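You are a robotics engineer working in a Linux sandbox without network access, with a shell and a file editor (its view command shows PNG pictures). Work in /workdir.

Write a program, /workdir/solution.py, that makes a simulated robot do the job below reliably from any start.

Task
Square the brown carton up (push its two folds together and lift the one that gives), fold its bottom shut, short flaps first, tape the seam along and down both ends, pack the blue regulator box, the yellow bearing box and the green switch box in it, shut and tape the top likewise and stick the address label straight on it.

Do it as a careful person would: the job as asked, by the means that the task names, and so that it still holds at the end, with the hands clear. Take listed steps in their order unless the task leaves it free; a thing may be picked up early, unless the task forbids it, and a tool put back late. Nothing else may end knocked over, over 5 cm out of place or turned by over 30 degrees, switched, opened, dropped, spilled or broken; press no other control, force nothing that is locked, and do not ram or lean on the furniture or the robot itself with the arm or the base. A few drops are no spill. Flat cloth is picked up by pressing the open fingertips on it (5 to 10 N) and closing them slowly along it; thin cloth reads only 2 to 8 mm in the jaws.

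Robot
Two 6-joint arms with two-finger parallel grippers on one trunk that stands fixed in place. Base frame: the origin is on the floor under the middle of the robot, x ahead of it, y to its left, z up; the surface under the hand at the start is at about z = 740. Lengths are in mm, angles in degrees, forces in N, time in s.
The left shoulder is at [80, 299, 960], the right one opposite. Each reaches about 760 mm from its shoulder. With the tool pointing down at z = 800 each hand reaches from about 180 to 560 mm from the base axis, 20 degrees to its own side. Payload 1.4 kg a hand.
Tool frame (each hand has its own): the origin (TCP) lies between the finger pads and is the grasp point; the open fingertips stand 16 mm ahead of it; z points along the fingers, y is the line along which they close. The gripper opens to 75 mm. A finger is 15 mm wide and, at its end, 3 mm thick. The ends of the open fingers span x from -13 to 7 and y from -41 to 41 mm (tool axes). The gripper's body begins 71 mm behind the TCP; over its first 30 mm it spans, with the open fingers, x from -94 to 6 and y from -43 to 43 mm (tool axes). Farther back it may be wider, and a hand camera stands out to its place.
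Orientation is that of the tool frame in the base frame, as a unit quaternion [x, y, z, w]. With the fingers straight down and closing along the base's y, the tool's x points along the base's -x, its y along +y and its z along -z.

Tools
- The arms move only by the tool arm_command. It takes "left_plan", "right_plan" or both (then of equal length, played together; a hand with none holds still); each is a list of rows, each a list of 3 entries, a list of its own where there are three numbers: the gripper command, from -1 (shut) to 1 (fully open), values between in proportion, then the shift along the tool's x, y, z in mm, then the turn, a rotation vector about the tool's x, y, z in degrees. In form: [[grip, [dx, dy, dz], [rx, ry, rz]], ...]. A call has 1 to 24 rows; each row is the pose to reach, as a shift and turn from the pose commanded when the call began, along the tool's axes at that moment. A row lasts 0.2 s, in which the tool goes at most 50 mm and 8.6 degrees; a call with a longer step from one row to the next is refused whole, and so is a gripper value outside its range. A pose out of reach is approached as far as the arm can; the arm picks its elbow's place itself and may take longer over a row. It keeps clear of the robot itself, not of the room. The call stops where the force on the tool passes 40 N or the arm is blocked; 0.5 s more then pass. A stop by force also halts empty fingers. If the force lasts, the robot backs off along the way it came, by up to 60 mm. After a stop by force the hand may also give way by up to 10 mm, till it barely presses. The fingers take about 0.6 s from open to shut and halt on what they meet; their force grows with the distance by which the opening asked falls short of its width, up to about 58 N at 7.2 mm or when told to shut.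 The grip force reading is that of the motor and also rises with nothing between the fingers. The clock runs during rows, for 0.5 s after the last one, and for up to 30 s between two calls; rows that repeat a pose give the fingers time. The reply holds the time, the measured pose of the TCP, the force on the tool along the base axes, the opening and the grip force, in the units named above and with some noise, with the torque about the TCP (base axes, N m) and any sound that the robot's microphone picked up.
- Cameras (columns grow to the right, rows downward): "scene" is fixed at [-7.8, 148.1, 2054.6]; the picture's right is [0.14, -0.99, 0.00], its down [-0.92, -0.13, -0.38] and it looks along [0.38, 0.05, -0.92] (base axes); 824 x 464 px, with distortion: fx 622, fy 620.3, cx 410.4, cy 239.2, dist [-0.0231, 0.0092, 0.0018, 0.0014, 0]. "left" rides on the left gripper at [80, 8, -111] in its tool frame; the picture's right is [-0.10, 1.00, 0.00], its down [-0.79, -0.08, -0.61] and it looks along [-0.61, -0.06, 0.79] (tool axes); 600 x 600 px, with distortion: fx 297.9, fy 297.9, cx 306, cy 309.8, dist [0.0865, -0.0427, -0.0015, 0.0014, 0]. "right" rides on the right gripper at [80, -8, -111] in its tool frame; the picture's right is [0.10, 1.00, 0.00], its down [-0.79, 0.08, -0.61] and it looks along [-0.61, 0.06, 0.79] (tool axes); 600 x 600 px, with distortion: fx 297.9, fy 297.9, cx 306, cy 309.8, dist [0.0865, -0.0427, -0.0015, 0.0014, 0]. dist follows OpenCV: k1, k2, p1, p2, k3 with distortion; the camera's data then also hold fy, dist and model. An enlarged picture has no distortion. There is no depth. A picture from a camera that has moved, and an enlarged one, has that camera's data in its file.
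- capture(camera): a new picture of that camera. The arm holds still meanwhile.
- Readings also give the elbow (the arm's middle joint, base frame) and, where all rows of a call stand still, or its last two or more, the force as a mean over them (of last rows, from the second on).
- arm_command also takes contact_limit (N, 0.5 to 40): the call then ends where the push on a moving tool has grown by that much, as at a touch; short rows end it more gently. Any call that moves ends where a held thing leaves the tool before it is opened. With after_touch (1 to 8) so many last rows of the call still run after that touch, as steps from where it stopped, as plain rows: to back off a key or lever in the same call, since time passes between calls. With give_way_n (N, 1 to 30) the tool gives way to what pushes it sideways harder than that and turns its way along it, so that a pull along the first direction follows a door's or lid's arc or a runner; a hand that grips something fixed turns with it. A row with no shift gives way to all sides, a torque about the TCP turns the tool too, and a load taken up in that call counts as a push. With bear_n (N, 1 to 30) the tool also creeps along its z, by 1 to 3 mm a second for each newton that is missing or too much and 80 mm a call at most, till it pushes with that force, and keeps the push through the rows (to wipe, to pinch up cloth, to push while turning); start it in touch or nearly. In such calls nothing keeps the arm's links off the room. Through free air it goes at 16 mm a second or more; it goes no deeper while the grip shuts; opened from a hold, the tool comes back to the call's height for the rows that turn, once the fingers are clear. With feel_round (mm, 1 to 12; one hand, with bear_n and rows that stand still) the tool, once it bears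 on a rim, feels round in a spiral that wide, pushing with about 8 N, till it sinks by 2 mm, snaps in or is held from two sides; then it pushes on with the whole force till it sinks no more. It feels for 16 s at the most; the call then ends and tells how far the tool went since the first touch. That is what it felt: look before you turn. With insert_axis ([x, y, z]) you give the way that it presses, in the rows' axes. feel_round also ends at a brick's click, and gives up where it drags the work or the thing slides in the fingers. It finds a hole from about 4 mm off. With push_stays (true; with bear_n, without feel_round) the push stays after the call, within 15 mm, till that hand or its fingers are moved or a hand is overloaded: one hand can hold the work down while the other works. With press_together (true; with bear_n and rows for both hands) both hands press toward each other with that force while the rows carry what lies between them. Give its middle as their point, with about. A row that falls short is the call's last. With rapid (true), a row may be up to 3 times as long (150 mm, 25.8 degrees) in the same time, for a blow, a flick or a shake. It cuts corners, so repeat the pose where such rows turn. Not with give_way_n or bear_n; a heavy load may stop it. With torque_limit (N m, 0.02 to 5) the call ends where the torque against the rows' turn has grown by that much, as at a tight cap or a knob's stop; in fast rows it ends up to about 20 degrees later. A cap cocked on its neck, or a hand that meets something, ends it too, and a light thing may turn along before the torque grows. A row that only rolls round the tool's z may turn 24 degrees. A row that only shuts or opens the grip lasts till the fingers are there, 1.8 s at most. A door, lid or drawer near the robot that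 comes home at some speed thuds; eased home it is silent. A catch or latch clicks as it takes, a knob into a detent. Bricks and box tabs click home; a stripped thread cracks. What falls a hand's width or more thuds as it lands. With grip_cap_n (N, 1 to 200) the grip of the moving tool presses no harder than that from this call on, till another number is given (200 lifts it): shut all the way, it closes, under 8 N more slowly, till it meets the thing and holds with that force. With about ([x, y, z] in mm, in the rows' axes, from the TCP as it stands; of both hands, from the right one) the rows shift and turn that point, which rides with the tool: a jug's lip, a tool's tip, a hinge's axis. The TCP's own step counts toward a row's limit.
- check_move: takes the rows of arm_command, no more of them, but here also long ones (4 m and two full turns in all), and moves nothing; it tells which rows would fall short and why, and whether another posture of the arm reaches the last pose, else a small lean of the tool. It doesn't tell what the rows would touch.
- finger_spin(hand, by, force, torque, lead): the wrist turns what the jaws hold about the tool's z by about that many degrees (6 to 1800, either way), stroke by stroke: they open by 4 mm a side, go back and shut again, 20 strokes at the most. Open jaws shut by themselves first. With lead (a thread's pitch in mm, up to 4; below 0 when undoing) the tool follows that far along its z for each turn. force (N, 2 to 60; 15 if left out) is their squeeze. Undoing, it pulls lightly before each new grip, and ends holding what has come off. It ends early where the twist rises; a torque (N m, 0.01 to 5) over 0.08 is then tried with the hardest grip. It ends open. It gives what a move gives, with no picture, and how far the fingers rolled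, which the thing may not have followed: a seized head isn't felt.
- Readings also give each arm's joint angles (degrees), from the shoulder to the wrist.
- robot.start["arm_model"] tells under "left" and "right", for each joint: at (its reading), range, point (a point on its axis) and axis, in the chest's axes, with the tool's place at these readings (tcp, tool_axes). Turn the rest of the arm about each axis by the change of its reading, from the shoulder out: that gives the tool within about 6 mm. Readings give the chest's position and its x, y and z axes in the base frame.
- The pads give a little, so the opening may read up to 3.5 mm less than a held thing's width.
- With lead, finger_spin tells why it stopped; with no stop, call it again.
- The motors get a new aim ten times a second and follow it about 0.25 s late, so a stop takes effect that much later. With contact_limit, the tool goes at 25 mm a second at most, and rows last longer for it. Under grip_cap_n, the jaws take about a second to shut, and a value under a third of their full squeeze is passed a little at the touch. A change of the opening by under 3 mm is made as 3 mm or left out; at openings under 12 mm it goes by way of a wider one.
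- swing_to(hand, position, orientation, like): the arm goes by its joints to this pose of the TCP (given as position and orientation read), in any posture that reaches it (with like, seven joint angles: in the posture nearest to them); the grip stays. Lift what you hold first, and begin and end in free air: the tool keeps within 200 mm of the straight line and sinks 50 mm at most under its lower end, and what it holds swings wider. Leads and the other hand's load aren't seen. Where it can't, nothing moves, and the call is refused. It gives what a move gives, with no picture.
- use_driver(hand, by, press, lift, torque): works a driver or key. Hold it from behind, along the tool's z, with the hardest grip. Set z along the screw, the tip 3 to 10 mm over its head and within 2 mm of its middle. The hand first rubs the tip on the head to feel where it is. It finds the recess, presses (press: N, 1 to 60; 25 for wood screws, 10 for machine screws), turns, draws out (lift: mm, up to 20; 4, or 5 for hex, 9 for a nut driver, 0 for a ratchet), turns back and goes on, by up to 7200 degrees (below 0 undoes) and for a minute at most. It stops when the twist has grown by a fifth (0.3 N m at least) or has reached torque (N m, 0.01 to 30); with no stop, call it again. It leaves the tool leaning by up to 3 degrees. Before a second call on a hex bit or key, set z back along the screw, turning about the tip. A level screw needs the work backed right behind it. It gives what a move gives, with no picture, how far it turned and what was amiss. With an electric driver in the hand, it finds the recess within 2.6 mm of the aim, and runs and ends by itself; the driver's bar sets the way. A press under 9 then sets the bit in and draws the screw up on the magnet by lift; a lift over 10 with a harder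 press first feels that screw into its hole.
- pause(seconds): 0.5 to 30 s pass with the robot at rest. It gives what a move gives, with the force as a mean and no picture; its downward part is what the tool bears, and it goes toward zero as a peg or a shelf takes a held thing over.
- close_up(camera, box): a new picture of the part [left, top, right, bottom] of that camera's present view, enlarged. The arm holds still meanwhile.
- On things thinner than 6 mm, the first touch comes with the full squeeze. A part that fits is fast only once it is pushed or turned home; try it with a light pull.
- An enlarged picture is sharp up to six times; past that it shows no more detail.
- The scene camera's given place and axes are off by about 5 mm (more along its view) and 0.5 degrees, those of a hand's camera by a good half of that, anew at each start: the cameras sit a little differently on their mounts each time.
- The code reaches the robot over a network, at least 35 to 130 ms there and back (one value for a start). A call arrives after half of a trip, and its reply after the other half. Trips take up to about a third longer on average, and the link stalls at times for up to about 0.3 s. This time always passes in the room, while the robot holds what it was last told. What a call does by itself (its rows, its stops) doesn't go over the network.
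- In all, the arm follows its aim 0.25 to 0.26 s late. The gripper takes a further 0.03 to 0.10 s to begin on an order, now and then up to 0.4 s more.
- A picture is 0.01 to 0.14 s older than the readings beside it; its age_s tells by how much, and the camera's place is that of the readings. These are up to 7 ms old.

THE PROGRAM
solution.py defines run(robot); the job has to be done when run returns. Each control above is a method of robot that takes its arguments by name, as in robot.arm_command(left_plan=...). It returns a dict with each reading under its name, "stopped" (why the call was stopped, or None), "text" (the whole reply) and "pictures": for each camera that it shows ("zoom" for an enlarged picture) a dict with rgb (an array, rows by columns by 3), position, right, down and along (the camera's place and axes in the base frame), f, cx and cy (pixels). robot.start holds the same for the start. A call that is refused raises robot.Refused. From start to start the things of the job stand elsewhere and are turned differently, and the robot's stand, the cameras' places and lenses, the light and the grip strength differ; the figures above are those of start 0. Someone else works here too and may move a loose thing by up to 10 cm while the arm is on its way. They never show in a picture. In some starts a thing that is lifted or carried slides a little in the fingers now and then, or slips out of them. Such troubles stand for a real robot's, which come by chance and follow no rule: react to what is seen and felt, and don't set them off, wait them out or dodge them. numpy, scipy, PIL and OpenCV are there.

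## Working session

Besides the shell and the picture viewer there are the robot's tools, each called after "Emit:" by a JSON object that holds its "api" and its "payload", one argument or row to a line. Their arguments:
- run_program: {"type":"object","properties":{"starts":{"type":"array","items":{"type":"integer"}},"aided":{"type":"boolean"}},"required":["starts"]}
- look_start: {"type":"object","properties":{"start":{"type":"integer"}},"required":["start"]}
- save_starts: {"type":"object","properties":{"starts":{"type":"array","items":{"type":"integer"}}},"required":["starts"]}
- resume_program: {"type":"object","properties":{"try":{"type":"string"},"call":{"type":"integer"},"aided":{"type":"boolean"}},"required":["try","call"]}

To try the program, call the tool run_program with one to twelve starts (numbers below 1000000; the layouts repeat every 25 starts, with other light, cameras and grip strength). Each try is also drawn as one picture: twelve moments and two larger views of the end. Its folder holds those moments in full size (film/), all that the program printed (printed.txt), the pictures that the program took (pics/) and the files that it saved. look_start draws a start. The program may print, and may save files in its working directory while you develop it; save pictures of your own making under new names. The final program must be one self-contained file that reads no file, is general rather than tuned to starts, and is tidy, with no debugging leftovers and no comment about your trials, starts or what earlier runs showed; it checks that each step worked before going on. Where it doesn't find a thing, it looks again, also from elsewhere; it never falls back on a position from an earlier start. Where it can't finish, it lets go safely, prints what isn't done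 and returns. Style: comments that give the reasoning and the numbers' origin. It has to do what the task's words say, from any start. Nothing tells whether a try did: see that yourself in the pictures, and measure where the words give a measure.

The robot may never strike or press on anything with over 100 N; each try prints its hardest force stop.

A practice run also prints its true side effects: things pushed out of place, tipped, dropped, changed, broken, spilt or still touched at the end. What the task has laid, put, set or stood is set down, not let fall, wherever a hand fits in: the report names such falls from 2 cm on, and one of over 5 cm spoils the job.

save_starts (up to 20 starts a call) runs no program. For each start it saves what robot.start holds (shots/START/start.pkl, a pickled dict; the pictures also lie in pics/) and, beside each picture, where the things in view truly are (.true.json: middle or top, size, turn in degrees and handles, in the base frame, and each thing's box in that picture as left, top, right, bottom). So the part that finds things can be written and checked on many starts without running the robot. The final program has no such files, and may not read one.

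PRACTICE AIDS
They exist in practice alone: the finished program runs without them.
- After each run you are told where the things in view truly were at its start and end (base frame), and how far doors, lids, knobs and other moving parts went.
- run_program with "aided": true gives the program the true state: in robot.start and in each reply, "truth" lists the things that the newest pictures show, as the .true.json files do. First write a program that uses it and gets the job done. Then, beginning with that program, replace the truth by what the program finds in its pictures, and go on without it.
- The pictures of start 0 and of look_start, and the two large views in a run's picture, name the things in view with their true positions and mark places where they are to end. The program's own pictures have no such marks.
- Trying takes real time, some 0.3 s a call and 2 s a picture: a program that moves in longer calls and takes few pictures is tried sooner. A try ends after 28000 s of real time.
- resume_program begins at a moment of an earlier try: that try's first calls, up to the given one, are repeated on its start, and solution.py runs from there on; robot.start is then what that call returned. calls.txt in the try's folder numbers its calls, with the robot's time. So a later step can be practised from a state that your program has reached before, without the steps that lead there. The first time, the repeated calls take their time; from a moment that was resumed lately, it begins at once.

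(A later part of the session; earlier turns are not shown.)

Emit:
{"api": "run_program", "payload": {
  "starts": [3,21,14,4,11,12],
  "aided": true
}}

```text
start 3: the program ran to its end; ended at 150 s after 99 calls; force stops 0; side effects: none; picture: runs/086_start3/film.png
truly, at the start (base frame, mm): brown carton middle [405.0, 175.0, 742.0], turned -90.0 degrees; blue regulator box middle [434.0, 361.0, 760.0], turned -102.0 degrees; brown carton inside top [360.0, 175.0, 828.0], turned -90.0 degrees; yellow bearing box middle [611.0, 244.0, 755.0], turned 71.0 degrees; green switch box middle [613.0, 419.0, 757.0], turned 91.0 degrees; address label middle [640.0, -60.0, 815.0], turned -90.0 degrees; brown carton back bottom flap middle [311.0, 5.0, 752.0], turned to 0.0 degrees (shut 90.0, open 0.0); brown carton left bottom flap middle [315.0, 210.0, 749.0], turned to 0.0 degrees (shut 90.0, open 0.0); brown carton front bottom flap middle [311.0, 175.0, 742.0], turned to 0.0 degrees (shut 90.0, open 0.0); brown carton left wall middle [405.0, 210.0, 749.0], turned to 2.0 degrees (shut 90.0, open 0.0); brown carton back wall middle [405.0, 5.0, 752.0], turned to 178.0 degrees (shut 90.0, open 0.0); brown carton left top flap middle [495.0, 210.0, 749.0], turned to 0.0 degrees (shut 90.0, open 0.0); brown carton back top flap middle [499.0, 5.0, 752.0], turned to 0.0 degrees (shut 90.0, open 0.0); brown carton front top flap middle [499.0, 175.0, 742.0], turned to 0.0 degrees (shut 90.0, open 0.0); red tape gun middle [449.0, -246.0, 769.0], turned 10.0 degrees; label feeder middle [666.0, -60.0, 777.0], turned -90.0 degrees
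truly, at the end (base frame, mm): blue regulator box middle [434.0, 361.0, 760.0], turned -102.0 degrees; brown carton inside top [359.0, 174.0, 828.0], turned -90.0 degrees; yellow bearing box middle [611.0, 244.0, 755.0], turned 71.0 degrees; green switch box middle [613.0, 419.0, 757.0], turned 91.0 degrees; address label middle [359.0, 186.0, 751.0], turned -1.0 degrees; brown carton left bottom flap middle [314.0, 209.0, 748.0], turned to 0.2 degrees (shut 90.0, open 0.0); brown carton front bottom flap middle [310.0, 174.0, 742.0], turned to 0.1 degrees (shut 90.0, open 0.0); brown carton left wall middle [404.0, 209.0, 749.0], turned to 2.0 degrees (shut 90.0, open 0.0); red tape gun middle [449.0, -246.0, 769.0], turned 10.0 degrees; brown carton left top flap middle [494.0, 210.0, 749.0], turned to 0.0 degrees (shut 90.0, open 0.0); brown carton front top flap middle [498.0, 174.0, 742.0], turned to 0.0 degrees (shut 90.0, open 0.0); brown carton right bottom flap middle [315.0, -31.0, 745.0], turned to 0.3 degrees (shut 90.0, open 0.0); brown carton back bottom flap middle [311.0, 4.0, 752.0], turned to 0.0 degrees (shut 90.0, open 0.0); brown carton right wall middle [405.0, -31.0, 745.0], turned to 2.0 degrees (shut 90.0, open 0.0); brown carton back wall middle [404.0, 4.0, 752.0], turned to 178.0 degrees (shut 90.0, open 0.0); brown carton right top flap middle [495.0, -31.0, 745.0], turned to -0.0 degrees (shut 90.0, open 0.0)
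truly, parts that move: brown carton back bottom flap turns from 90 (shut) to 0 (open) degrees: 0 at the start, 0 to 0 on the way, 0 at the end; brown carton left bottom flap turns from 90 (shut) to 0 (open) degrees: 0 at the start, 0 to 0.3 on the way, 0.2 at the end; brown carton front bottom flap turns from 90 (shut) to 0 (open) degrees: 0 at the start, 0 to 0.3 on the way, 0.1 at the end; brown carton left wall turns from 90 (shut) to 0 (open) degrees: 2 at the start, 2 to 2 on the way, 2 at the end; brown carton back wall turns from 90 (shut) to 0 (open) degrees: 178 at the start, 178 to 178 on the way, 178 at the end; brown carton left top flap turns from 90 (shut) to 0 (open) degrees: 0 at the start, 0 to 0 on the way, 0 at the end; brown carton back top flap turns from 90 (shut) to 0 (open) degrees: 0 at the start, 0 to 0 on the way, 0 at the end; brown carton front top flap turns from 90 (shut) to 0 (open) degrees: 0 at the start, 0 to 0 on the way, 0 at the end

start 21: the program ran to its end; ended at 152 s after 96 calls; force stops 0; side effects: none; picture: runs/086_start21/film.png
truly, at the start (base frame, mm): brown carton middle [455.0, 275.0, 742.0], turned -90.0 degrees; blue regulator box middle [385.0, 535.0, 760.0], turned 139.0 degrees; brown carton inside top [410.0, 275.0, 828.0], turned -90.0 degrees; yellow bearing box middle [634.0, 413.0, 755.0], turned 7.0 degrees; green switch box middle [631.0, 235.0, 757.0], turned -80.0 degrees; address label middle [690.0, 40.0, 815.0], turned -90.0 degrees; brown carton left bottom flap middle [365.0, 310.0, 749.0], turned to 0.0 degrees (shut 90.0, open 0.0); brown carton front bottom flap middle [361.0, 275.0, 742.0], turned to 0.0 degrees (shut 90.0, open 0.0); brown carton left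 wall middle [455.0, 310.0, 749.0], turned to 2.0 degrees (shut 90.0, open 0.0); red tape gun middle [499.0, -146.0, 769.0], turned 10.0 degrees; brown carton back bottom flap middle [361.0, 105.0, 752.0], turned to 0.0 degrees (shut 90.0, open 0.0); brown carton left top flap middle [545.0, 310.0, 749.0], turned to 0.0 degrees (shut 90.0, open 0.0); brown carton front top flap middle [549.0, 275.0, 742.0], turned to 0.0 degrees (shut 90.0, open 0.0); brown carton right bottom flap middle [365.0, 70.0, 745.0], turned to -0.0 degrees (shut 90.0, open 0.0); brown carton back wall middle [455.0, 105.0, 752.0], turned to 178.0 degrees (shut 90.0, open 0.0)
truly, at the end (base frame, mm): blue regulator box middle [385.0, 535.0, 760.0], turned 139.0 degrees; brown carton inside top [407.0, 284.0, 828.0], turned -90.0 degrees; yellow bearing box middle [634.0, 413.0, 755.0], turned 7.0 degrees; green switch box middle [631.0, 235.0, 757.0], turned -80.0 degrees; address label middle [398.0, 278.0, 752.0], turned 5.0 degrees; brown carton left bottom flap middle [362.0, 319.0, 748.0], turned to 0.3 degrees (shut 90.0, open 0.0); brown carton front bottom flap middle [358.0, 284.0, 742.0], turned to 0.0 degrees (shut 90.0, open 0.0); brown carton back bottom flap middle [359.0, 114.0, 752.0], turned to 0.0 degrees (shut 90.0, open 0.0); brown carton left wall middle [451.0, 320.0, 749.0], turned to 2.0 degrees (shut 90.0, open 0.0); brown carton right bottom flap middle [363.0, 79.0, 745.0], turned to -0.0 degrees (shut 90.0, open 0.0); brown carton back wall middle [452.0, 115.0, 752.0], turned to 178.0 degrees (shut 90.0, open 0.0); red tape gun middle [499.0, -146.0, 769.0], turned 10.0 degrees; brown carton right wall middle [453.0, 79.0, 745.0], turned to 2.0 degrees (shut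 90.0, open 0.0); brown carton left top flap middle [541.0, 320.0, 749.0], turned to -0.2 degrees (shut 90.0, open 0.0); brown carton front top flap middle [545.0, 285.0, 742.0], turned to 0.5 degrees (shut 90.0, open 0.0); brown carton back top flap middle [546.0, 115.0, 752.0], turned to -0.2 degrees (shut 90.0, open 0.0)
truly, parts that move: brown carton left bottom flap turns from 90 (shut) to 0 (open) degrees: 0 at the start, -0.5 to 0.3 on the way, 0.3 at the end; brown carton front bottom flap turns from 90 (shut) to 0 (open) degrees: 0 at the start, 0 to 0 on the way, 0 at the end; brown carton left wall turns from 90 (shut) to 0 (open) degrees: 2 at the start, 2 to 2 on the way, 2 at the end; brown carton back bottom flap turns from 90 (shut) to 0 (open) degrees: 0 at the start, 0 to 0 on the way, 0 at the end; brown carton left top flap turns from 90 (shut) to 0 (open) degrees: 0 at the start, -0.2 to 0 on the way, -0.2 at the end; brown carton front top flap turns from 90 (shut) to 0 (open) degrees: 0 at the start, 0 to 0.6 on the way, 0.5 at the end; brown carton right bottom flap turns from 90 (shut) to 0 (open) degrees: -0 at the start, -0 to -0 on the way, -0 at the end; brown carton back wall turns from 90 (shut) to 0 (open) degrees: 178 at the start, 178 to 178 on the way, 178 at the end

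start 14: the program ran to its end; ended at 152 s after 100 calls; force stops 0; side effects: none; picture: runs/086_start14/film.png
truly, at the start (base frame, mm): brown carton middle [477.0, 150.0, 742.0], turned -83.0 degrees; blue regulator box middle [294.0, 389.0, 760.0], turned 112.0 degrees; brown carton inside top [433.0, 144.0, 828.0], turned -83.0 degrees; yellow bearing box middle [452.0, 474.0, 755.0], turned 107.0 degrees; green switch box middle [540.0, 398.0, 757.0], turned -144.0 degrees; address label middle [686.0, -78.0, 815.0], turned -94.0 degrees; brown carton back bottom flap middle [406.0, -31.0, 752.0], turned to 0.0 degrees (shut 90.0, open 0.0); brown carton front bottom flap middle [384.0, 138.0, 742.0], turned to 0.0 degrees (shut 90.0, open 0.0); brown carton left bottom flap middle [383.0, 173.0, 749.0], turned to 0.0 degrees (shut 90.0, open 0.0); brown carton right bottom flap middle [415.0, -65.0, 745.0], turned to -0.0 degrees (shut 90.0, open 0.0); brown carton back wall middle [499.0, -19.0, 752.0], turned to 178.0 degrees (shut 90.0, open 0.0); brown carton left wall middle [473.0, 185.0, 749.0], turned to 2.0 degrees (shut 90.0, open 0.0); red tape gun middle [420.0, -239.0, 769.0], turned 14.0 degrees; boxed table fan middle [455.0, 725.0, 820.0], turned -90.0 degrees; brown carton back top flap middle [592.0, -6.0, 752.0], turned to 0.0 degrees (shut 90.0, open 0.0); brown carton front top flap middle [570.0, 162.0, 742.0], turned to 0.0 degrees (shut 90.0, open 0.0)
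truly, at the end (base frame, mm): brown carton middle [476.0, 150.0, 742.0], turned -82.0 degrees; blue regulator box middle [294.0, 389.0, 760.0], turned 112.0 degrees; brown carton inside top [432.0, 144.0, 828.0], turned -82.0 degrees; yellow bearing box middle [452.0, 474.0, 755.0], turned 107.0 degrees; green switch box middle [540.0, 398.0, 757.0], turned -144.0 degrees; address label middle [426.0, 163.0, 751.0], turned 5.0 degrees; brown carton left bottom flap middle [382.0, 172.0, 748.0], turned to 0.3 degrees (shut 90.0, open 0.0); red tape gun middle [420.0, -239.0, 769.0], turned 14.0 degrees; brown carton front bottom flap middle [383.0, 137.0, 742.0], turned to 0.0 degrees (shut 90.0, open 0.0); brown carton left wall middle [471.0, 185.0, 749.0], turned to 2.0 degrees (shut 90.0, open 0.0); brown carton right bottom flap middle [416.0, -66.0, 745.0], turned to -0.0 degrees (shut 90.0, open 0.0); brown carton back bottom flap middle [407.0, -32.0, 752.0], turned to 0.1 degrees (shut 90.0, open 0.0); brown carton left top flap middle [560.0, 197.0, 749.0], turned to 0.0 degrees (shut 90.0, open 0.0); brown carton front top flap middle [569.0, 163.0, 742.0], turned to 0.1 degrees (shut 90.0, open 0.0); brown carton right wall middle [505.0, -54.0, 745.0], turned to 2.0 degrees (shut 90.0, open 0.0); brown carton back wall middle [500.0, -19.0, 752.0], turned to 178.0 degrees (shut 90.0, open 0.0)
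truly, parts that move: brown carton back bottom flap turns from 90 (shut) to 0 (open) degrees: 0 at the start, 0 to 0.1 on the way, 0.1 at the end; brown carton front bottom flap turns from 90 (shut) to 0 (open) degrees: 0 at the start, 0 to 0 on the way, 0 at the end; brown carton left bottom flap turns from 90 (shut) to 0 (open) degrees: 0 at the start, -1.3 to 0.3 on the way, 0.3 at the end; brown carton right bottom flap turns from 90 (shut) to 0 (open) degrees: -0 at the start, -0 to -0 on the way, -0 at the end; brown carton back wall turns from 90 (shut) to 0 (open) degrees: 178 at the start, 178 to 178 on the way, 178 at the end; brown carton left wall turns from 90 (shut) to 0 (open) degrees: 2 at the start, 2 to 2 on the way, 2 at the end; brown carton back top flap turns from 90 (shut) to 0 (open) degrees: 0 at the start, 0 to 0 on the way, 0 at the end; brown carton front top flap turns from 90 (shut) to 0 (open) degrees: 0 at the start, 0 to 0.1 on the way, 0.1 at the end

start 4: the program ran to its end; ended at 272 s after 158 calls; force stops 1, the hardest at 40 N; side effects: work shirt was pushed out of place; work shirt is still touched; picture: runs/086_start4/film.png
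truly, at the start (base frame, mm): brown carton middle [405.0, 175.0, 742.0], turned -90.0 degrees; blue regulator box middle [514.0, 395.0, 760.0], turned -141.0 degrees; brown carton inside top [360.0, 175.0, 828.0], turned -90.0 degrees; yellow bearing box middle [368.0, 415.0, 755.0], turned -110.0 degrees; green switch box middle [628.0, 382.0, 757.0], turned -116.0 degrees; address label middle [640.0, -60.0, 815.0], turned -90.0 degrees; brown carton back bottom flap middle [311.0, 5.0, 752.0], turned to 0.0 degrees (shut 90.0, open 0.0); brown carton left bottom flap middle [315.0, 210.0, 749.0], turned to 0.0 degrees (shut 90.0, open 0.0); brown carton back wall middle [405.0, 5.0, 752.0], turned to 178.0 degrees (shut 90.0, open 0.0); brown carton front bottom flap middle [311.0, 175.0, 742.0], turned to 0.0 degrees (shut 90.0, open 0.0); brown carton left wall middle [405.0, 210.0, 749.0], turned to 2.0 degrees (shut 90.0, open 0.0); brown carton back top flap middle [499.0, 5.0, 752.0], turned to 0.0 degrees (shut 90.0, open 0.0); brown carton left top flap middle [495.0, 210.0, 749.0], turned to 0.0 degrees (shut 90.0, open 0.0); brown carton front top flap middle [499.0, 175.0, 742.0], turned to 0.0 degrees (shut 90.0, open 0.0); red tape gun middle [449.0, -246.0, 769.0], turned 10.0 degrees; label feeder middle [666.0, -60.0, 777.0], turned -90.0 degrees
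truly, at the end (base frame, mm): brown carton middle [405.0, 175.0, 742.0], turned -90.0 degrees; blue regulator box middle [514.0, 395.0, 760.0], turned -141.0 degrees; brown carton inside top [360.0, 175.0, 828.0], turned -90.0 degrees; yellow bearing box middle [368.0, 415.0, 755.0], turned -110.0 degrees; green switch box middle [628.0, 382.0, 757.0], turned -116.0 degrees; address label middle [640.0, -60.0, 815.0], turned -90.0 degrees; red tape gun middle [478.0, -447.0, 786.0], turned -85.0 degrees; orange work shirt middle [708.0, -399.0, 774.0], its own corners (two of the hem, then the upper outer ends) [[646.0, -514.0, 742.0], [688.0, -410.0, 741.0], [787.0, -555.0, 752.0], [598.0, -433.0, 748.0]], the middle of its top edge [790.0, -361.0, 742.0], 15% lying open; brown carton left bottom flap middle [315.0, 210.0, 749.0], turned to 0.0 degrees (shut 90.0, open 0.0); brown carton front bottom flap middle [311.0, 175.0, 742.0], turned to 0.0 degrees (shut 90.0, open 0.0); brown carton left wall middle [405.0, 210.0, 749.0], turned to 2.0 degrees (shut 90.0, open 0.0); brown carton left top flap middle [495.0, 210.0, 749.0], turned to 0.0 degrees (shut 90.0, open 0.0); brown carton front top flap middle [499.0, 175.0, 742.0], turned to 0.0 degrees (shut 90.0, open 0.0); label feeder middle [666.0, -60.0, 777.0], turned -90.0 degrees; brown carton back bottom flap middle [311.0, 5.0, 752.0], turned to 0.0 degrees (shut 90.0, open 0.0); brown carton back wall middle [405.0, 5.0, 752.0], turned to 178.0 degrees (shut 90.0, open 0.0)
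truly, parts that move: brown carton back bottom flap turns from 90 (shut) to 0 (open) degrees: 0 at the start, 0 to 0 on the way, 0 at the end; brown carton left bottom flap turns from 90 (shut) to 0 (open) degrees: 0 at the start, 0 to 0 on the way, 0 at the end; brown carton back wall turns from 90 (shut) to 0 (open) degrees: 178 at the start, 178 to 178 on the way, 178 at the end; brown carton front bottom flap turns from 90 (shut) to 0 (open) degrees: 0 at the start, 0 to 0 on the way, 0 at the end; brown carton left wall turns from 90 (shut) to 0 (open) degrees: 2 at the start, 2 to 2 on the way, 2 at the end; brown carton back top flap turns from 90 (shut) to 0 (open) degrees: 0 at the start, 0 to 0 on the way, 0 at the end; brown carton left top flap turns from 90 (shut) to 0 (open) degrees: 0 at the start, 0 to 0 on the way, 0 at the end; brown carton front top flap turns from 90 (shut) to 0 (open) degrees: 0 at the start, 0 to 0 on the way, 0 at the end
x_roll: the arm stopped: stopped in row 24 (right hand): the force on the tool passed its limit at 40 N (the readings are from after the stop); the commanded pose is now the measured one

start 11: the program ran to its end; ended at 268 s after 158 calls; force stops 0; side effects: tape gun is still touched; picture: runs/086_start11/film.png
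truly, at the start (base frame, mm): brown carton middle [449.0, 219.0, 742.0], turned -73.0 degrees; blue regulator box middle [662.0, 455.0, 760.0], turned 147.0 degrees; brown carton inside top [406.0, 206.0, 828.0], turned -73.0 degrees; yellow bearing box middle [572.0, 426.0, 755.0], turned 93.0 degrees; green switch box middle [678.0, 338.0, 757.0], turned 36.0 degrees; address label middle [737.0, -72.0, 815.0], turned -65.0 degrees; brown carton back bottom flap middle [407.0, 29.0, 752.0], turned to 0.0 degrees (shut 90.0, open 0.0); brown carton right bottom flap middle [421.0, -4.0, 745.0], turned to -0.0 degrees (shut 90.0, open 0.0); brown carton front bottom flap middle [359.0, 192.0, 742.0], turned to 0.0 degrees (shut 90.0, open 0.0); brown carton left bottom flap middle [353.0, 227.0, 749.0], turned to 0.0 degrees (shut 90.0, open 0.0); brown carton back wall middle [497.0, 56.0, 752.0], turned to 178.0 degrees (shut 90.0, open 0.0); brown carton left wall middle [439.0, 252.0, 749.0], turned to 2.0 degrees (shut 90.0, open 0.0); brown carton left top flap middle [525.0, 278.0, 749.0], turned to 0.0 degrees (shut 90.0, open 0.0); brown carton front top flap middle [539.0, 245.0, 742.0], turned to 0.0 degrees (shut 90.0, open 0.0); brown carton back top flap middle [587.0, 82.0, 752.0], turned to 0.0 degrees (shut 90.0, open 0.0); red tape gun middle [505.0, -223.0, 769.0], turned 8.0 degrees
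truly, at the end (base frame, mm): brown carton middle [449.0, 219.0, 742.0], turned -73.0 degrees; blue regulator box middle [662.0, 455.0, 760.0], turned 147.0 degrees; brown carton inside top [406.0, 206.0, 828.0], turned -73.0 degrees; yellow bearing box middle [572.0, 426.0, 755.0], turned 93.0 degrees; green switch box middle [678.0, 338.0, 757.0], turned 36.0 degrees; address label middle [737.0, -72.0, 815.0], turned -65.0 degrees; red tape gun middle [445.0, -476.0, 767.0], turned -95.0 degrees; orange work shirt middle [803.0, -508.0, 784.0], its own corners (two of the hem, then the upper outer ends) [[811.0, -602.0, 743.0], [784.0, -497.0, 742.0], [931.0, -588.0, 752.0], [743.0, -577.0, 741.0]], the middle of its top edge [834.0, -398.0, 744.0], 12% lying open; brown carton left bottom flap middle [353.0, 227.0, 749.0], turned to 0.0 degrees (shut 90.0, open 0.0); brown carton front bottom flap middle [359.0, 192.0, 742.0], turned to 0.0 degrees (shut 90.0, open 0.0); brown carton left wall middle [439.0, 252.0, 749.0], turned to 2.0 degrees (shut 90.0, open 0.0); brown carton left top flap middle [525.0, 278.0, 749.0], turned to 0.0 degrees (shut 90.0, open 0.0); brown carton back bottom flap middle [407.0, 29.0, 752.0], turned to 0.0 degrees (shut 90.0, open 0.0); brown carton front top flap middle [539.0, 245.0, 742.0], turned to 0.0 degrees (shut 90.0, open 0.0); brown carton back wall middle [497.0, 56.0, 752.0], turned to 178.0 degrees (shut 90.0, open 0.0)
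truly, parts that move: brown carton back bottom flap turns from 90 (shut) to 0 (open) degrees: 0 at the start, 0 to 0 on the way, 0 at the end; brown carton right bottom flap turns from 90 (shut) to 0 (open) degrees: -0 at the start, -0 to -0 on the way, -0 at the end; brown carton front bottom flap turns from 90 (shut) to 0 (open) degrees: 0 at the start, 0 to 0 on the way, 0 at the end; brown carton left bottom flap turns from 90 (shut) to 0 (open) degrees: 0 at the start, 0 to 0 on the way, 0 at the end; brown carton back wall turns from 90 (shut) to 0 (open) degrees: 178 at the start, 178 to 178 on the way, 178 at the end; brown carton left wall turns from 90 (shut) to 0 (open) degrees: 2 at the start, 2 to 2 on the way, 2 at the end; brown carton left top flap turns from 90 (shut) to 0 (open) degrees: 0 at the start, 0 to 0 on the way, 0 at the end; brown carton front top flap turns from 90 (shut) to 0 (open) degrees: 0 at the start, 0 to 0 on the way, 0 at the end
x_roll: the arm stopped: stopped in row 3 (right hand): the arm was blocked (hand on something outside); the commanded pose is now the measured one

start 12: the program ran to its end; ended at 281 s after 165 calls; force stops 1, the hardest at 40 N; side effects: none; picture: runs/086_start12/film.png
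truly, at the start (base frame, mm): blue regulator box middle [617.0, 525.0, 760.0], turned 84.0 degrees; brown carton inside top [451.0, 337.0, 828.0], turned -117.0 degrees; yellow bearing box middle [675.0, 432.0, 755.0], turned 85.0 degrees; green switch box middle [410.0, 519.0, 757.0], turned 2.0 degrees; address label middle [725.0, -22.0, 815.0], turned -92.0 degrees; brown carton front bottom flap middle [407.0, 359.0, 742.0], turned to 0.0 degrees (shut 90.0, open 0.0); brown carton left bottom flap middle [426.0, 388.0, 749.0], turned to 0.0 degrees (shut 90.0, open 0.0); brown carton right bottom flap middle [318.0, 174.0, 745.0], turned to -0.0 degrees (shut 90.0, open 0.0); brown carton right wall middle [398.0, 133.0, 745.0], turned to 2.0 degrees (shut 90.0, open 0.0); brown carton back bottom flap middle [331.0, 207.0, 752.0], turned to 0.0 degrees (shut 90.0, open 0.0); brown carton back wall middle [414.0, 165.0, 752.0], turned to 178.0 degrees (shut 90.0, open 0.0); brown carton right top flap middle [479.0, 93.0, 745.0], turned to -0.0 degrees (shut 90.0, open 0.0); brown carton left wall middle [507.0, 348.0, 749.0], turned to 2.0 degrees (shut 90.0, open 0.0); brown carton back top flap middle [498.0, 122.0, 752.0], turned to 0.0 degrees (shut 90.0, open 0.0); red tape gun middle [499.0, -168.0, 769.0], turned 21.0 degrees; brown carton left top flap middle [587.0, 307.0, 749.0], turned to 0.0 degrees (shut 90.0, open 0.0)
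truly, at the end (base frame, mm): brown carton middle [491.0, 316.0, 742.0], turned -117.0 degrees; blue regulator box middle [617.0, 525.0, 760.0], turned 84.0 degrees; brown carton inside top [451.0, 337.0, 828.0], turned -117.0 degrees; yellow bearing box middle [675.0, 432.0, 755.0], turned 85.0 degrees; green switch box middle [410.0, 519.0, 757.0], turned 2.0 degrees; address label middle [725.0, -22.0, 815.0], turned -92.0 degrees; red tape gun middle [448.0, -485.0, 767.0], turned -87.0 degrees; brown carton right top flap middle [479.0, 93.0, 745.0], turned to -0.0 degrees (shut 90.0, open 0.0); orange work shirt middle [753.0, -456.0, 783.0], its own corners (two of the hem, then the upper outer ends) [[761.0, -552.0, 743.0], [733.0, -446.0, 742.0], [882.0, -538.0, 752.0], [693.0, -526.0, 741.0]], the middle of its top edge [787.0, -346.0, 744.0], 12% lying open; brown carton back top flap middle [498.0, 122.0, 752.0], turned to 0.0 degrees (shut 90.0, open 0.0); brown carton right wall middle [398.0, 133.0, 745.0], turned to 2.0 degrees (shut 90.0, open 0.0); brown carton back wall middle [414.0, 165.0, 752.0], turned to 178.0 degrees (shut 90.0, open 0.0); brown carton right bottom flap middle [318.0, 174.0, 745.0], turned to -0.0 degrees (shut 90.0, open 0.0); brown carton back bottom flap middle [331.0, 207.0, 752.0], turned to 0.0 degrees (shut 90.0, open 0.0); brown carton front top flap middle [575.0, 274.0, 742.0], turned to 0.0 degrees (shut 90.0, open 0.0); brown carton left top flap middle [587.0, 307.0, 749.0], turned to 0.0 degrees (shut 90.0, open 0.0)
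truly, parts that move: brown carton front bottom flap turns from 90 (shut) to 0 (open) degrees: 0 at the start, 0 to 0 on the way, 0 at the end; brown carton left bottom flap turns from 90 (shut) to 0 (open) degrees: 0 at the start, 0 to 0 on the way, 0 at the end; brown carton right bottom flap turns from 90 (shut) to 0 (open) degrees: -0 at the start, -0 to -0 on the way, -0 at the end; brown carton right wall turns from 90 (shut) to 0 (open) degrees: 2 at the start, 2 to 2 on the way, 2 at the end; brown carton back bottom flap turns from 90 (shut) to 0 (open) degrees: 0 at the start, 0 to 0 on the way, 0 at the end; brown carton back wall turns from 90 (shut) to 0 (open) degrees: 178 at the start, 178 to 178 on the way, 178 at the end; brown carton right top flap turns from 90 (shut) to 0 (open) degrees: -0 at the start, -0 to -0 on the way, -0 at the end; brown carton left wall turns from 90 (shut) to 0 (open) degrees: 2 at the start, 2 to 2 on the way, 2 at the end
x_roll: the arm stopped: stopped in row 23 (right hand): the force on the tool passed its limit at 40 N (the readings are from after the stop); the commanded pose is now the measured one
```

```bash
cd /workdir; for s in 3 21 14; do echo == $s; grep -E "hanging|target|see.*Label|##|STOP|UNFIN|stick_label:|label_offset" runs/086_start$s/log.txt | cut -c1-170; done; python3 - <<'EOF'
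import cv2,glob,numpy as np
cv2.imwrite('/workdir/tmp/m.png',np.hstack([cv2.imread(glob.glob(f'/workdir/runs/086_start{s}/hang*.jpg')[0])[:400] for s in (3,21,14)]))
EOF
```

```text
== 3
  see 39 Label#0 slr s=0.88 [631.7 -54.1   0.6] (0.2s) TRUE [640.0, -60.0, 815.0] yaw-90 tilt0
  see 46 Label#0 slr s=0.83 [631.8 -54.7   0.5] (0.1s) TRUE [640.0, -60.0, 815.0] yaw-90 tilt0
  see 51 Label#0 slr s=0.87 [632.7 -54.1   0.5] (0.2s) TRUE [640.0, -60.0, 815.0] yaw-90 tilt0
target [352.3 187.4]
    69 label_offset:2074 r tip[398 173 852] e[-0 -1  3] r[ 0 -0 -0] F[-7 -5  3] o0.2 | l tip[394 208 895] e[-1  0  1] r[-0 -0 -0] F[-4  0 -0] o75.0
  hanging 0.0 [ 0.  0.  0.  0.  5. 30.]
    73 label_offset:2079 l tip[ 288  251 1031] e[1 0 2] r[ 1 -0 -0] F[2 0 2] o75.0
    74 stick_label:2101 r tip[355 167 850] e[-0  1 -4] r[-0  0  0] F[ 4  2 -2] o0.2
    77 stick_label:2103 r tip[357 168 836] e[2 2 7] r[ 0 -1  0] F[ 0 -1  2] o0.2
    78 stick_label:2103 r tip[356 168 832] e[2 2 7] r[ 0 -1  0] F[-2 -1  4] o0.2
    79 stick_label:2104 r tip[356 149 767] e[ 1  4 12] r[ 1 -1  0] F[-2 -1  4] o0.2
    80 stick_label:2105 l tip[355 222 815] e[ 3 -0  5] r[-0 -0  0] F[0 1 1] o45.0
    81 stick_label:2106 l tip[353 223 753] e[15 -6 14] r[-2 -3  0] F[ 1 -0  8] o44.9
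    82 stick_label:2108 r tip[356 149 768] e[ 0  5 13] r[ 1 -1  0] F[-1 -0  1] o12.2
    83 stick_label:2109 r tip[355  92 779] e[-0  2 -5] r[-0  0 -0] F[ 2  2 -2] o12.2
    84 stick_label:2110 r tip[354 -23 839] e[-1  2 -5] r[-1  1 -0] F[ 2  2 -3] o12.2
    86 stick_label:2111 l tip[348 149 771] e[-4  2 -5] r[0 1 0] F[ 2  0 -4] o45.0
    87 stick_label:2114 l tip[349 149 827] e[-3  1 -5] r[0 1 0] F[ 1 -0 -3] o45.0
  see 96 Label#0 slr s=0.93 [349.3 186.8  90.6] (0.2s) TRUE [359.0, 186.0, 751.0] yaw-1 tilt2
== 21
  see 38 Label#0 slr s=0.84 [694.8  35.1  -0.6] (0.2s) TRUE [690.0, 40.0, 815.0] yaw-90 tilt0
  see 45 Label#0 slr s=0.86 [694.5  34.7  -0.3] (0.2s) TRUE [690.0, 40.0, 815.0] yaw-90 tilt0
  see 50 Label#0 slr s=0.81 [695.7  35.7  -0.1] (0.2s) TRUE [690.0, 40.0, 815.0] yaw-90 tilt0
target [419.5 280. ]
    68 label_offset:2074 r tip[437 237 770] e[ 7  1 18] r[ 1 -2 -0] F[-7 -8  4] o0.4 | l tip[461 301 896] e[-1  0  2] r[-0 -0  0] F[-3 -0 -0] o75.0
  hanging 0.55 [ -0.1  -1.8 -13.7   0.8  -0.2  13.8]
    72 label_offset:2079 l tip[ 290  253 1031] e[3 2 2] r[ 1 -1 -0] F[ 2 -1  2] o75.0
    73 stick_label:2101 r tip[409 248 848] e[ 3 -1 -8] r[-1  0 -1] F[ 8  8 -4] o0.4
    76 stick_label:2103 r tip[411 250 838] e[5 0 7] r[ 0 -1 -0] F[4 3 0] o0.4
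    77 stick_label:2103 r tip[410 251 835] e[ 5  0 10] r[ 1 -1 -0] F[ 0 -0  2] o0.4
    78 stick_label:2104 r tip[412 236 766] e[1 3 9] r[ 0 -0 -0] F[-2 -1  2] o0.4
    79 stick_label:2105 l tip[418 315 814] e[-2 -0  3] r[-0  0  1] F[-4 -1  0] o45.1
    80 stick_label:2106 l tip[422 315 755] e[16 -3 19] r[-1 -3  1] F[-1 -0 10] o44.9
    81 stick_label:2108 r tip[411 234 763] e[0 2 5] r[ 0 -1 -0] F[0 0 0] o12.3
    82 stick_label:2109 r tip[416 183 775] e[-1  1 -9] r[-1  0 -0] F[-2 -0  0] o12.3
    83 stick_label:2110 r tip[420  68 840] e[-2  1 -4] r[-0  1  0] F[ 4  2 -2] o12.3
    85 stick_label:2111 l tip[416 241 770] e[-4  1 -5] r[-0  1  0] F[ 0  0 -2] o45.1
    86 stick_label:2114 l tip[417 241 826] e[-3  1 -5] r[-0  1  0] F[ 3  0 -2] o45.1
  see 93 Label#0 s s=0.85 [403.8 272.3  94.9] (0.1s) TRUE [398.0, 278.0, 752.0] yaw5 tilt2
== 14
  see 39 Label#0 slr s=0.88 [675.6 -70.2  -2.8] (0.2s) TRUE [686.0, -78.0, 815.0] yaw-94 tilt0
  see 46 Label#0 slr s=0.86 [675.2 -70.7  -3.2] (0.2s) TRUE [686.0, -78.0, 815.0] yaw-94 tilt0
  see 51 Label#0 slr s=0.87 [676.  -70.8  -3.1] (0.2s) TRUE [686.0, -78.0, 815.0] yaw-94 tilt0
target [421.1 163.8]
    70 label_offset:2074 r tip[466 149 852] e[-0 -2  3] r[-1 -0 -0] F[-6 -4  2] o0.2 | l tip[461 185 896] e[-2  1  2] r[-0 -0 -0] F[-5  1 -1] o75.0
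  hanging 0.0 [ 0.5 -0.  -0.8 -0.1  5.  30. ]
    74 label_offset:2079 l tip[ 289  252 1030] e[3 1 1] r[ 0  0 -0] F[ 1 -1  1] o75.0
    75 stick_label:2101 r tip[424 142 850] e[-0 -1 -4] r[-0  0  0] F[ 8  3 -2] o0.2
    78 stick_label:2103 r tip[425 143 836] e[1 0 7] r[ 0 -1  0] F[ 0 -1  1] o0.2
    79 stick_label:2103 r tip[425 144 833] e[1 0 8] r[ 0 -1  0] F[3 1 1] o0.2
    80 stick_label:2104 r tip[426 125 766] e[ 2  3 12] r[ 1 -1  0] F[-6 -2  5] o0.4
    81 stick_label:2105 l tip[419 201 813] e[-2  2  2] r[-0  0  0] F[-3  1  1] o45.0
    82 stick_label:2106 l tip[422 200 753] e[18 -7 20] r[-2 -4 -0] F[1 1 9] o44.9
    83 stick_label:2108 r tip[426 126 767] e[ 2  4 12] r[ 1 -2  1] F[-1 -0  0] o12.4
    84 stick_label:2109 r tip[424  68 778] e[-0  2 -6] r[-0 -0 -0] F[ 2  2 -3] o12.4
    85 stick_label:2110 r tip[422 -49 836] e[-2 -0 -8] r[-1  1 -0] F[ 4 -0 -3] o12.4
    87 stick_label:2111 l tip[417 127 769] e[-3  3 -7] r[0 1 0] F[ 0  0 -2] o45.0
    88 stick_label:2114 l tip[421 125 825] e[-0  2 -6] r[0 1 0] F[ 3 -2 -2] o45.0
  see 97 Label#0 slr s=0.93 [414.2 166.3  96.5] (0.2s) TRUE [426.0, 163.0, 751.0] yaw5 tilt2
```

View /workdir/tmp/m.png

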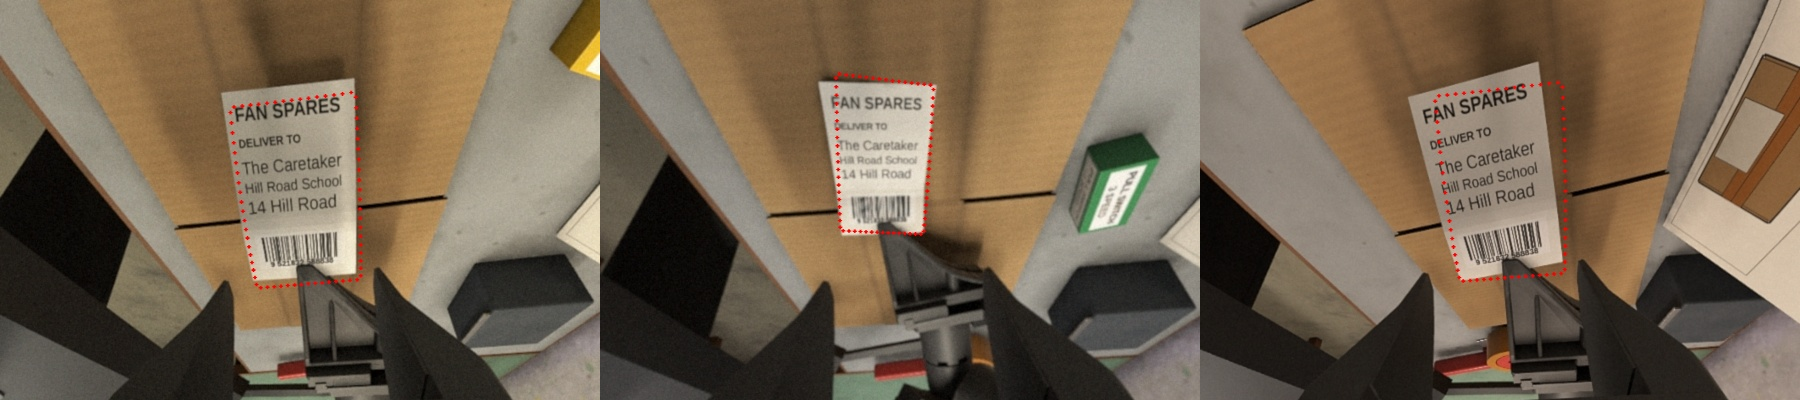

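```bash
cd /workdir && for s in 4 11 12; do echo == $s; sed -n '/x_roll/,$p' runs/086_start$s/log.txt | grep -E "STEP|roll_gun|survey [0-9]|bias|##|grip|put_gun" | cut -c1-150; done
```

```text
== 4
STEP 81 t=129 [4] x_roll  #0
bias [-16.3 -11.8]
    83 roll_gun:1389 r tip[ 444 -556  843] e[1 2 4] r[-1 -1  1] F[-0 -1  3] o55.8
    86 roll_gun:1391 r tip[ 441 -555  780] e[-2  3  1] r[ 0 -0  0] F[-2  2  4] o55.8
    87 roll_gun:1391 r tip[ 443 -558  780] e[-1  3  2] r[-0 -0  0] F[-2  3  3] o55.8
    88 roll_gun:1392 r tip[ 475 -569  768] e[ -3 -13  17] r[-2 -3 -1] F[-7  2  8] o55.5
    89 roll_gun:1393 r tip[ 481 -563  764] e[ 3 -6 14] r[-2 -2 -0] F[-3  0  5] o39.4
    90 roll_gun:1396 r tip[ 456 -561  972] e[ -4  -3 -35] r[ 1  5 -2] F[ 0  0 -7] o33.8
    92 roll_gun:1399 r tip[ 447 -542  958] e[-13   9 -51] r[ 9  8 -1] F[ 3 -2 -4] o33.8
    93 roll_gun:1401 r tip[ 488 -562  808] e[ 4 -6 21] r[-3 -3  0] F[-3  0  3] o33.8
    95 roll_gun:1405 r tip[ 439 -551  846] e[ 1  0 -3] r[ 0  0 -0] F[ 2 -2 -6] o55.8
  survey 98 True [ 452.4 -621.9  -93.8] [518.0, -608.0, 767.0] yaw-53 tilt176 (old)
  survey 102 True [ 452.4 -621.9  -93.8] [518.0, -608.0, 767.0] yaw-53 tilt176
  survey 105 True [ 452.4 -621.9  -93.8] [518.0, -608.0, 767.0] yaw-53 tilt176
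STEP 106 t=190 [5] x_carry  #0
    107 grip:1315 r tip[ 476 -562  825] e[-4  0  4] r[-0 -0  0] F[-0 -1  1] o49.9
    110 grip:1318 r tip[ 480 -565  819] e[-0 -2  8] r[-0 -1  0] F[-2  1  2] o49.9
    111 grip:1319 r tip[ 480 -564  770] e[ 0 -2 19] r[-1 -0  0] F[-4  2  6] o49.9
    112 grip:1319 r tip[ 480 -565  768] e[ 1 -3 31] r[-1 -0 -0] F[-2  1 12] o49.9
    113 grip:1320 r tip[ 484 -566  761] e[ 4 -5 23] r[-1 -1 -0] F[-3  1  9] o21.7
    115 put_gun:1333 r tip[ 391 -224  792] e[-19  -0 -17] r[0 5 0] F[ 6  2 -6] o21.7
    116 put_gun:1334 r tip[ 399 -222  763] e[ 9  2 12] r[ 0 -2  0] F[-1 -1  7] o21.7
    118 put_gun:1336 r tip[ 386 -225  815] e[-4 -1 -6] r[-0  1 -0] F[-1  0 -3] o49.9
  survey 123 True [ 448.3 -257.8  -20. ] [462.0, -247.0, 767.0] yaw-19 tilt176
  survey 127 True [ 448.3 -257.8  -20. ] [462.0, -247.0, 767.0] yaw-19 tilt176
  survey 131 True [ 448.3 -257.8  -20. ] [462.0, -247.0, 767.0] yaw-19 tilt176
STEP 132 t=228 [6] x_carry  #0
    133 grip:1315 r tip[ 389 -221  823] e[-2  1  3] r[0 0 1] F[-6 -1  1] o49.9
    137 grip:1318 r tip[ 394 -221  814] e[2 1 5] r[ 0 -1  0] F[-1  0  1] o49.9
    138 grip:1319 r tip[ 393 -221  769] e[ 1  1 19] r[ 0 -0  0] F[-4  0 10] o49.9
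    139 grip:1319 r tip[ 393 -222  767] e[ 2  1 32] r[ 0 -0  0] F[-4 -1 18] o49.9
    140 grip:1320 r tip[ 394 -222  764] e[ 3  2 28] r[ 0 -1  0] F[-4 -1 15] o22.0
    142 put_gun:1333 r tip[ 446 -407  799] e[-7  6 -7] r[1 1 1] F[-6  3 -4] o21.7
    143 put_gun:1334 r tip[ 451 -408  767] e[ 4 -1 17] r[-1 -1  0] F[ 2 -1  7] o21.7
    145 put_gun:1336 r tip[ 444 -403  814] e[-2  4 -6] r[1 1 0] F[-1  1 -3] o49.6
  survey 148 True [ 434.  -471.1  -89.9] [452.0, -464.0, 767.0] yaw-86 tilt176
  survey 151 True [ 434.  -471.1  -89.9] [452.0, -464.0, 767.0] yaw-86 tilt176
  survey 154 True [ 434.  -471.1  -89.9] [452.0, -464.0, 767.0] yaw-86 tilt176
STEP 155 t=266 [7] x_roll  #0
    156 roll_gun:1389 r tip[ 535 -444  750] e[ 74 -33  99] r[ -7 -19  -4] F[-12   1   1] o55.8
  ## x_roll: the arm stopped: stopped in row 24 (right hand): the force on the tool passed its limit at 40 N (the readings are from after the stop); t
== 11
STEP 81 t=127 [4] x_roll  #0
bias [0.1 0.4]
    83 roll_gun:1389 r tip[ 445 -563  845] e[1 0 6] r[-0 -0  0] F[-1  3  3] o55.7
    86 roll_gun:1391 r tip[ 443 -560  782] e[-1  3  3] r[0 0 0] F[-0  1  2] o55.7
    87 roll_gun:1391 r tip[ 444 -563  780] e[0 2 3] r[-0 -0  0] F[-1  0  4] o55.7
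    88 roll_gun:1392 r tip[ 474 -575  768] e[ -4 -14  18] r[-2 -3 -1] F[-11   3   9] o55.7
    89 roll_gun:1393 r tip[ 481 -569  766] e[ 3 -8 16] r[-2 -2  0] F[-3 -0  5] o39.4
    90 roll_gun:1396 r tip[ 459 -567  974] e[ -4  -2 -34] r[ 0  5 -2] F[ 2 -0 -8] o33.9
    92 roll_gun:1399 r tip[ 449 -548  958] e[-14   9 -50] r[ 9  7 -2] F[ 1 -1 -2] o33.9
    93 roll_gun:1401 r tip[ 488 -565  805] e[ 4 -5 17] r[-3 -2  0] F[-2  1  3] o33.9
    95 roll_gun:1405 r tip[ 441 -557  848] e[ 2 -1 -1] r[ 0  0 -0] F[ 2 -1 -4] o56.0
  survey 98 True [ 452.9 -625.2  -93.6] [494.0, -628.0, 767.0] yaw-61 tilt176 (old)
  survey 102 True [ 452.9 -625.2  -93.6] [494.0, -628.0, 767.0] yaw-61 tilt176
  survey 105 True [ 452.9 -625.2  -93.6] [494.0, -628.0, 767.0] yaw-61 tilt176
STEP 106 t=187 [5] x_carry  #0
    107 grip:1315 r tip[ 477 -568  825] e[-3 -1  4] r[0 0 0] F[-8  4  0] o49.9
    110 grip:1318 r tip[ 482 -570  819] e[ 2 -2  8] r[-0 -1  0] F[-1 -0  3] o49.9
    111 grip:1319 r tip[ 481 -569  773] e[ 1 -1 22] r[-0 -0  0] F[ 0 -0  7] o49.9
    112 grip:1319 r tip[ 481 -570  771] e[ 1 -3 36] r[-1  0  0] F[ 0  0 12] o49.9
    113 grip:1320 r tip[ 483 -571  765] e[ 4 -4 30] r[-1 -1  0] F[-0  0 10] o21.8
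    115 put_gun:1333 r tip[ 380 -266  795] e[-22  -5 -14] r[-0  5 -1] F[ 6  0 -5] o21.8
    116 put_gun:1334 r tip[ 386 -264  765] e[ 7 -0 13] r[ 0 -2 -0] F[-1 -2 11] o21.8
    118 put_gun:1336 r tip[ 376 -265  817] e[-2 -1 -4] r[-0  1 -0] F[ 1 -1 -3] o49.9
  survey 122 True [ 447.1 -260.7   19.7] [449.0, -267.0, 767.0] yaw20 tilt176
  survey 126 True [ 447.1 -260.7   19.7] [449.0, -267.0, 767.0] yaw20 tilt176
  survey 130 True [ 447.1 -260.7   19.7] [449.0, -267.0, 767.0] yaw20 tilt176
STEP 131 t=222 [6] x_carry  #0
    132 grip:1315 r tip[ 385 -269  824] e[1 3 4] r[ 0 -0  1] F[-2 -1  2] o49.9
    136 grip:1318 r tip[ 386 -270  815] e[2 2 5] r[ 0 -1  0] F[1 0 0] o49.9
    137 grip:1319 r tip[ 387 -274  774] e[ 3 -2 25] r[-1 -1  0] F[-2  1 14] o49.6
    138 grip:1319 r tip[ 387 -274  773] e[ 5 -3 42] r[-1 -1 -0] F[-3  1 25] o49.6
    139 grip:1320 r tip[ 389 -276  771] e[ 7 -5 40] r[-2 -1  0] F[-2  1 22] o25.6
    141 put_gun:1333 r tip[ 447 -407  800] e[-6  6 -6] r[1 1 0] F[-4  3 -3] o23.0
    142 put_gun:1334 r tip[ 453 -409  779] e[ 6 -1 29] r[-1 -1  0] F[ 2  2 13] o23.0
    144 put_gun:1336 r tip[ 444 -405  813] e[-3  2 -7] r[-0  1  0] F[ 1  0 -2] o49.9
  survey 147 True [ 435.8 -471.2  -89.7] [437.0, -472.0, 767.0] yaw-91 tilt176
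  survey 150 True [ 435.8 -471.2  -89.7] [437.0, -472.0, 767.0] yaw-91 tilt176
  survey 153 True [ 435.8 -471.2  -89.7] [437.0, -472.0, 767.0] yaw-91 tilt176
STEP 154 t=261 [7] x_roll  #0
    156 roll_gun:1389 r tip[ 500 -500  791] e[ 45 -85 139] r[-25  -7   8] F[ 6 -2  3] o56.0
  ## x_roll: the arm stopped: stopped in row 3 (right hand): the arm was blocked (hand on something outside); the commanded pose is now the measured o
== 12
STEP 89 t=140 [4] x_roll  #0
bias [-22.1  -5.3]
    91 roll_gun:1389 r tip[ 436 -566  845] e[ 3 -0  6] r[-0 -0  0] F[-1 -0  2] o55.8
    94 roll_gun:1391 r tip[ 433 -564  781] e[-1  2  2] r[0 0 0] F[-2  2  3] o55.8
    95 roll_gun:1391 r tip[ 434 -565  780] e[-0  2  3] r[0 0 0] F[-2  2  2] o55.8
    96 roll_gun:1392 r tip[ 468 -574  766] e[ -2 -11  15] r[-2 -2 -1] F[-6  1  6] o55.8
    97 roll_gun:1393 r tip[ 472 -571  766] e[ 2 -8 15] r[-2 -2 -0] F[-2  0  3] o36.8
    98 roll_gun:1396 r tip[ 450 -571  974] e[ -3  -5 -34] r[ 0  5 -2] F[-0  3 -7] o33.8
    100 roll_gun:1399 r tip[ 439 -549  959] e[-13   9 -50] r[ 9  7 -2] F[ 3 -2 -3] o33.8
    101 roll_gun:1401 r tip[ 478 -566  802] e[ 3 -3 15] r[-3 -2  0] F[-3  0  3] o33.8
    103 roll_gun:1405 r tip[ 430 -561  848] e[ 1 -1 -1] r[-0 -0 -0] F[ 2 -0 -6] o55.8
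  survey 106 True [ 444.  -626.6  -92.5] [500.0, -633.0, 767.0] yaw-61 tilt176 (old)
  survey 110 True [ 444.  -626.6  -92.5] [500.0, -633.0, 767.0] yaw-61 tilt176
  survey 113 True [ 444.  -626.6  -92.5] [500.0, -633.0, 767.0] yaw-61 tilt176
STEP 114 t=200 [5] x_carry  #0
    115 grip:1315 r tip[ 460 -576  824] e[-4  2  3] r[ 0 -0  0] F[-6  4  0] o49.8
    118 grip:1318 r tip[ 465 -580  818] e[ 0 -1  7] r[-0 -1  0] F[-1  0  2] o49.8
    119 grip:1319 r tip[ 464 -580  768] e[-1 -2 17] r[-0 -0  0] F[ 2 -1  7] o50.0
    120 grip:1319 r tip[ 464 -580  766] e[-1 -3 27] r[-1 -0  0] F[-5  3  9] o50.0
    121 grip:1320 r tip[ 471 -580  761] e[ 6 -2 22] r[-1 -1  0] F[-1  2  8] o21.8
    123 put_gun:1333 r tip[ 397 -303  795] e[-16  -5 -13] r[-2  5 -1] F[ 2 -1 -6] o21.8
    124 put_gun:1334 r tip[ 403 -304  763] e[ 7 -2 12] r[-0 -2 -0] F[-1 -0  7] o21.8
    126 put_gun:1336 r tip[ 394 -303  817] e[-2 -0 -5] r[ 0  1 -0] F[ 3  0 -3] o49.8
  survey 130 True [ 447.  -262.    59.6] [459.0, -265.0, 767.0] yaw60 tilt176
  survey 134 True [ 447.  -262.    59.6] [459.0, -265.0, 767.0] yaw60 tilt176
  survey 138 True [ 447.  -262.    59.6] [459.0, -265.0, 767.0] yaw60 tilt176
STEP 139 t=235 [6] x_carry  #0
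    140 grip:1315 r tip[ 393 -315  823] e[2 1 3] r[ 0 -0 -0] F[0 1 2] o49.8
    144 grip:1318 r tip[ 392 -314  814] e[2 2 4] r[ 0 -0 -0] F[1 0 2] o49.8
    145 grip:1319 r tip[ 395 -317  760] e[ 5 -1 10] r[-0 -1 -0] F[-3 -0  5] o49.8
    146 grip:1319 r tip[ 396 -319  756] e[ 9 -3 15] r[-1 -2 -0] F[ 0 -0  6] o49.8
    147 grip:1320 r tip[ 394 -319  754] e[ 7 -3 12] r[-1 -1 -0] F[-1 -0  6] o22.0
    150 put_gun:1333 r tip[ 447 -404  800] e[-6  9 -6] r[2 1 1] F[-6  3 -3] o21.8
    151 put_gun:1334 r tip[ 452 -406  757] e[5 1 7] r[-0 -1  0] F[ 4 -2  3] o21.8
    153 put_gun:1336 r tip[ 446 -404  814] e[-1  3 -6] r[0 1 0] F[-0  1 -2] o49.8
  survey 156 True [ 435.  -468.8  -89.7] [449.0, -485.0, 767.0] yaw-89 tilt176
  survey 159 True [ 435.  -468.8  -89.7] [449.0, -485.0, 767.0] yaw-89 tilt176
  survey 162 True [ 435.  -468.8  -89.7] [449.0, -485.0, 767.0] yaw-89 tilt176
STEP 163 t=275 [7] x_roll  #0
    164 roll_gun:1389 r tip[ 498 -475  789] e[ 40 -52 138] r[ -5 -19 -16] F[ 4 -1  1] o55.8
  ## x_roll: the arm stopped: stopped in row 23 (right hand): the force on the tool passed its limit at 40 N (the readings are from after the stop); t
```

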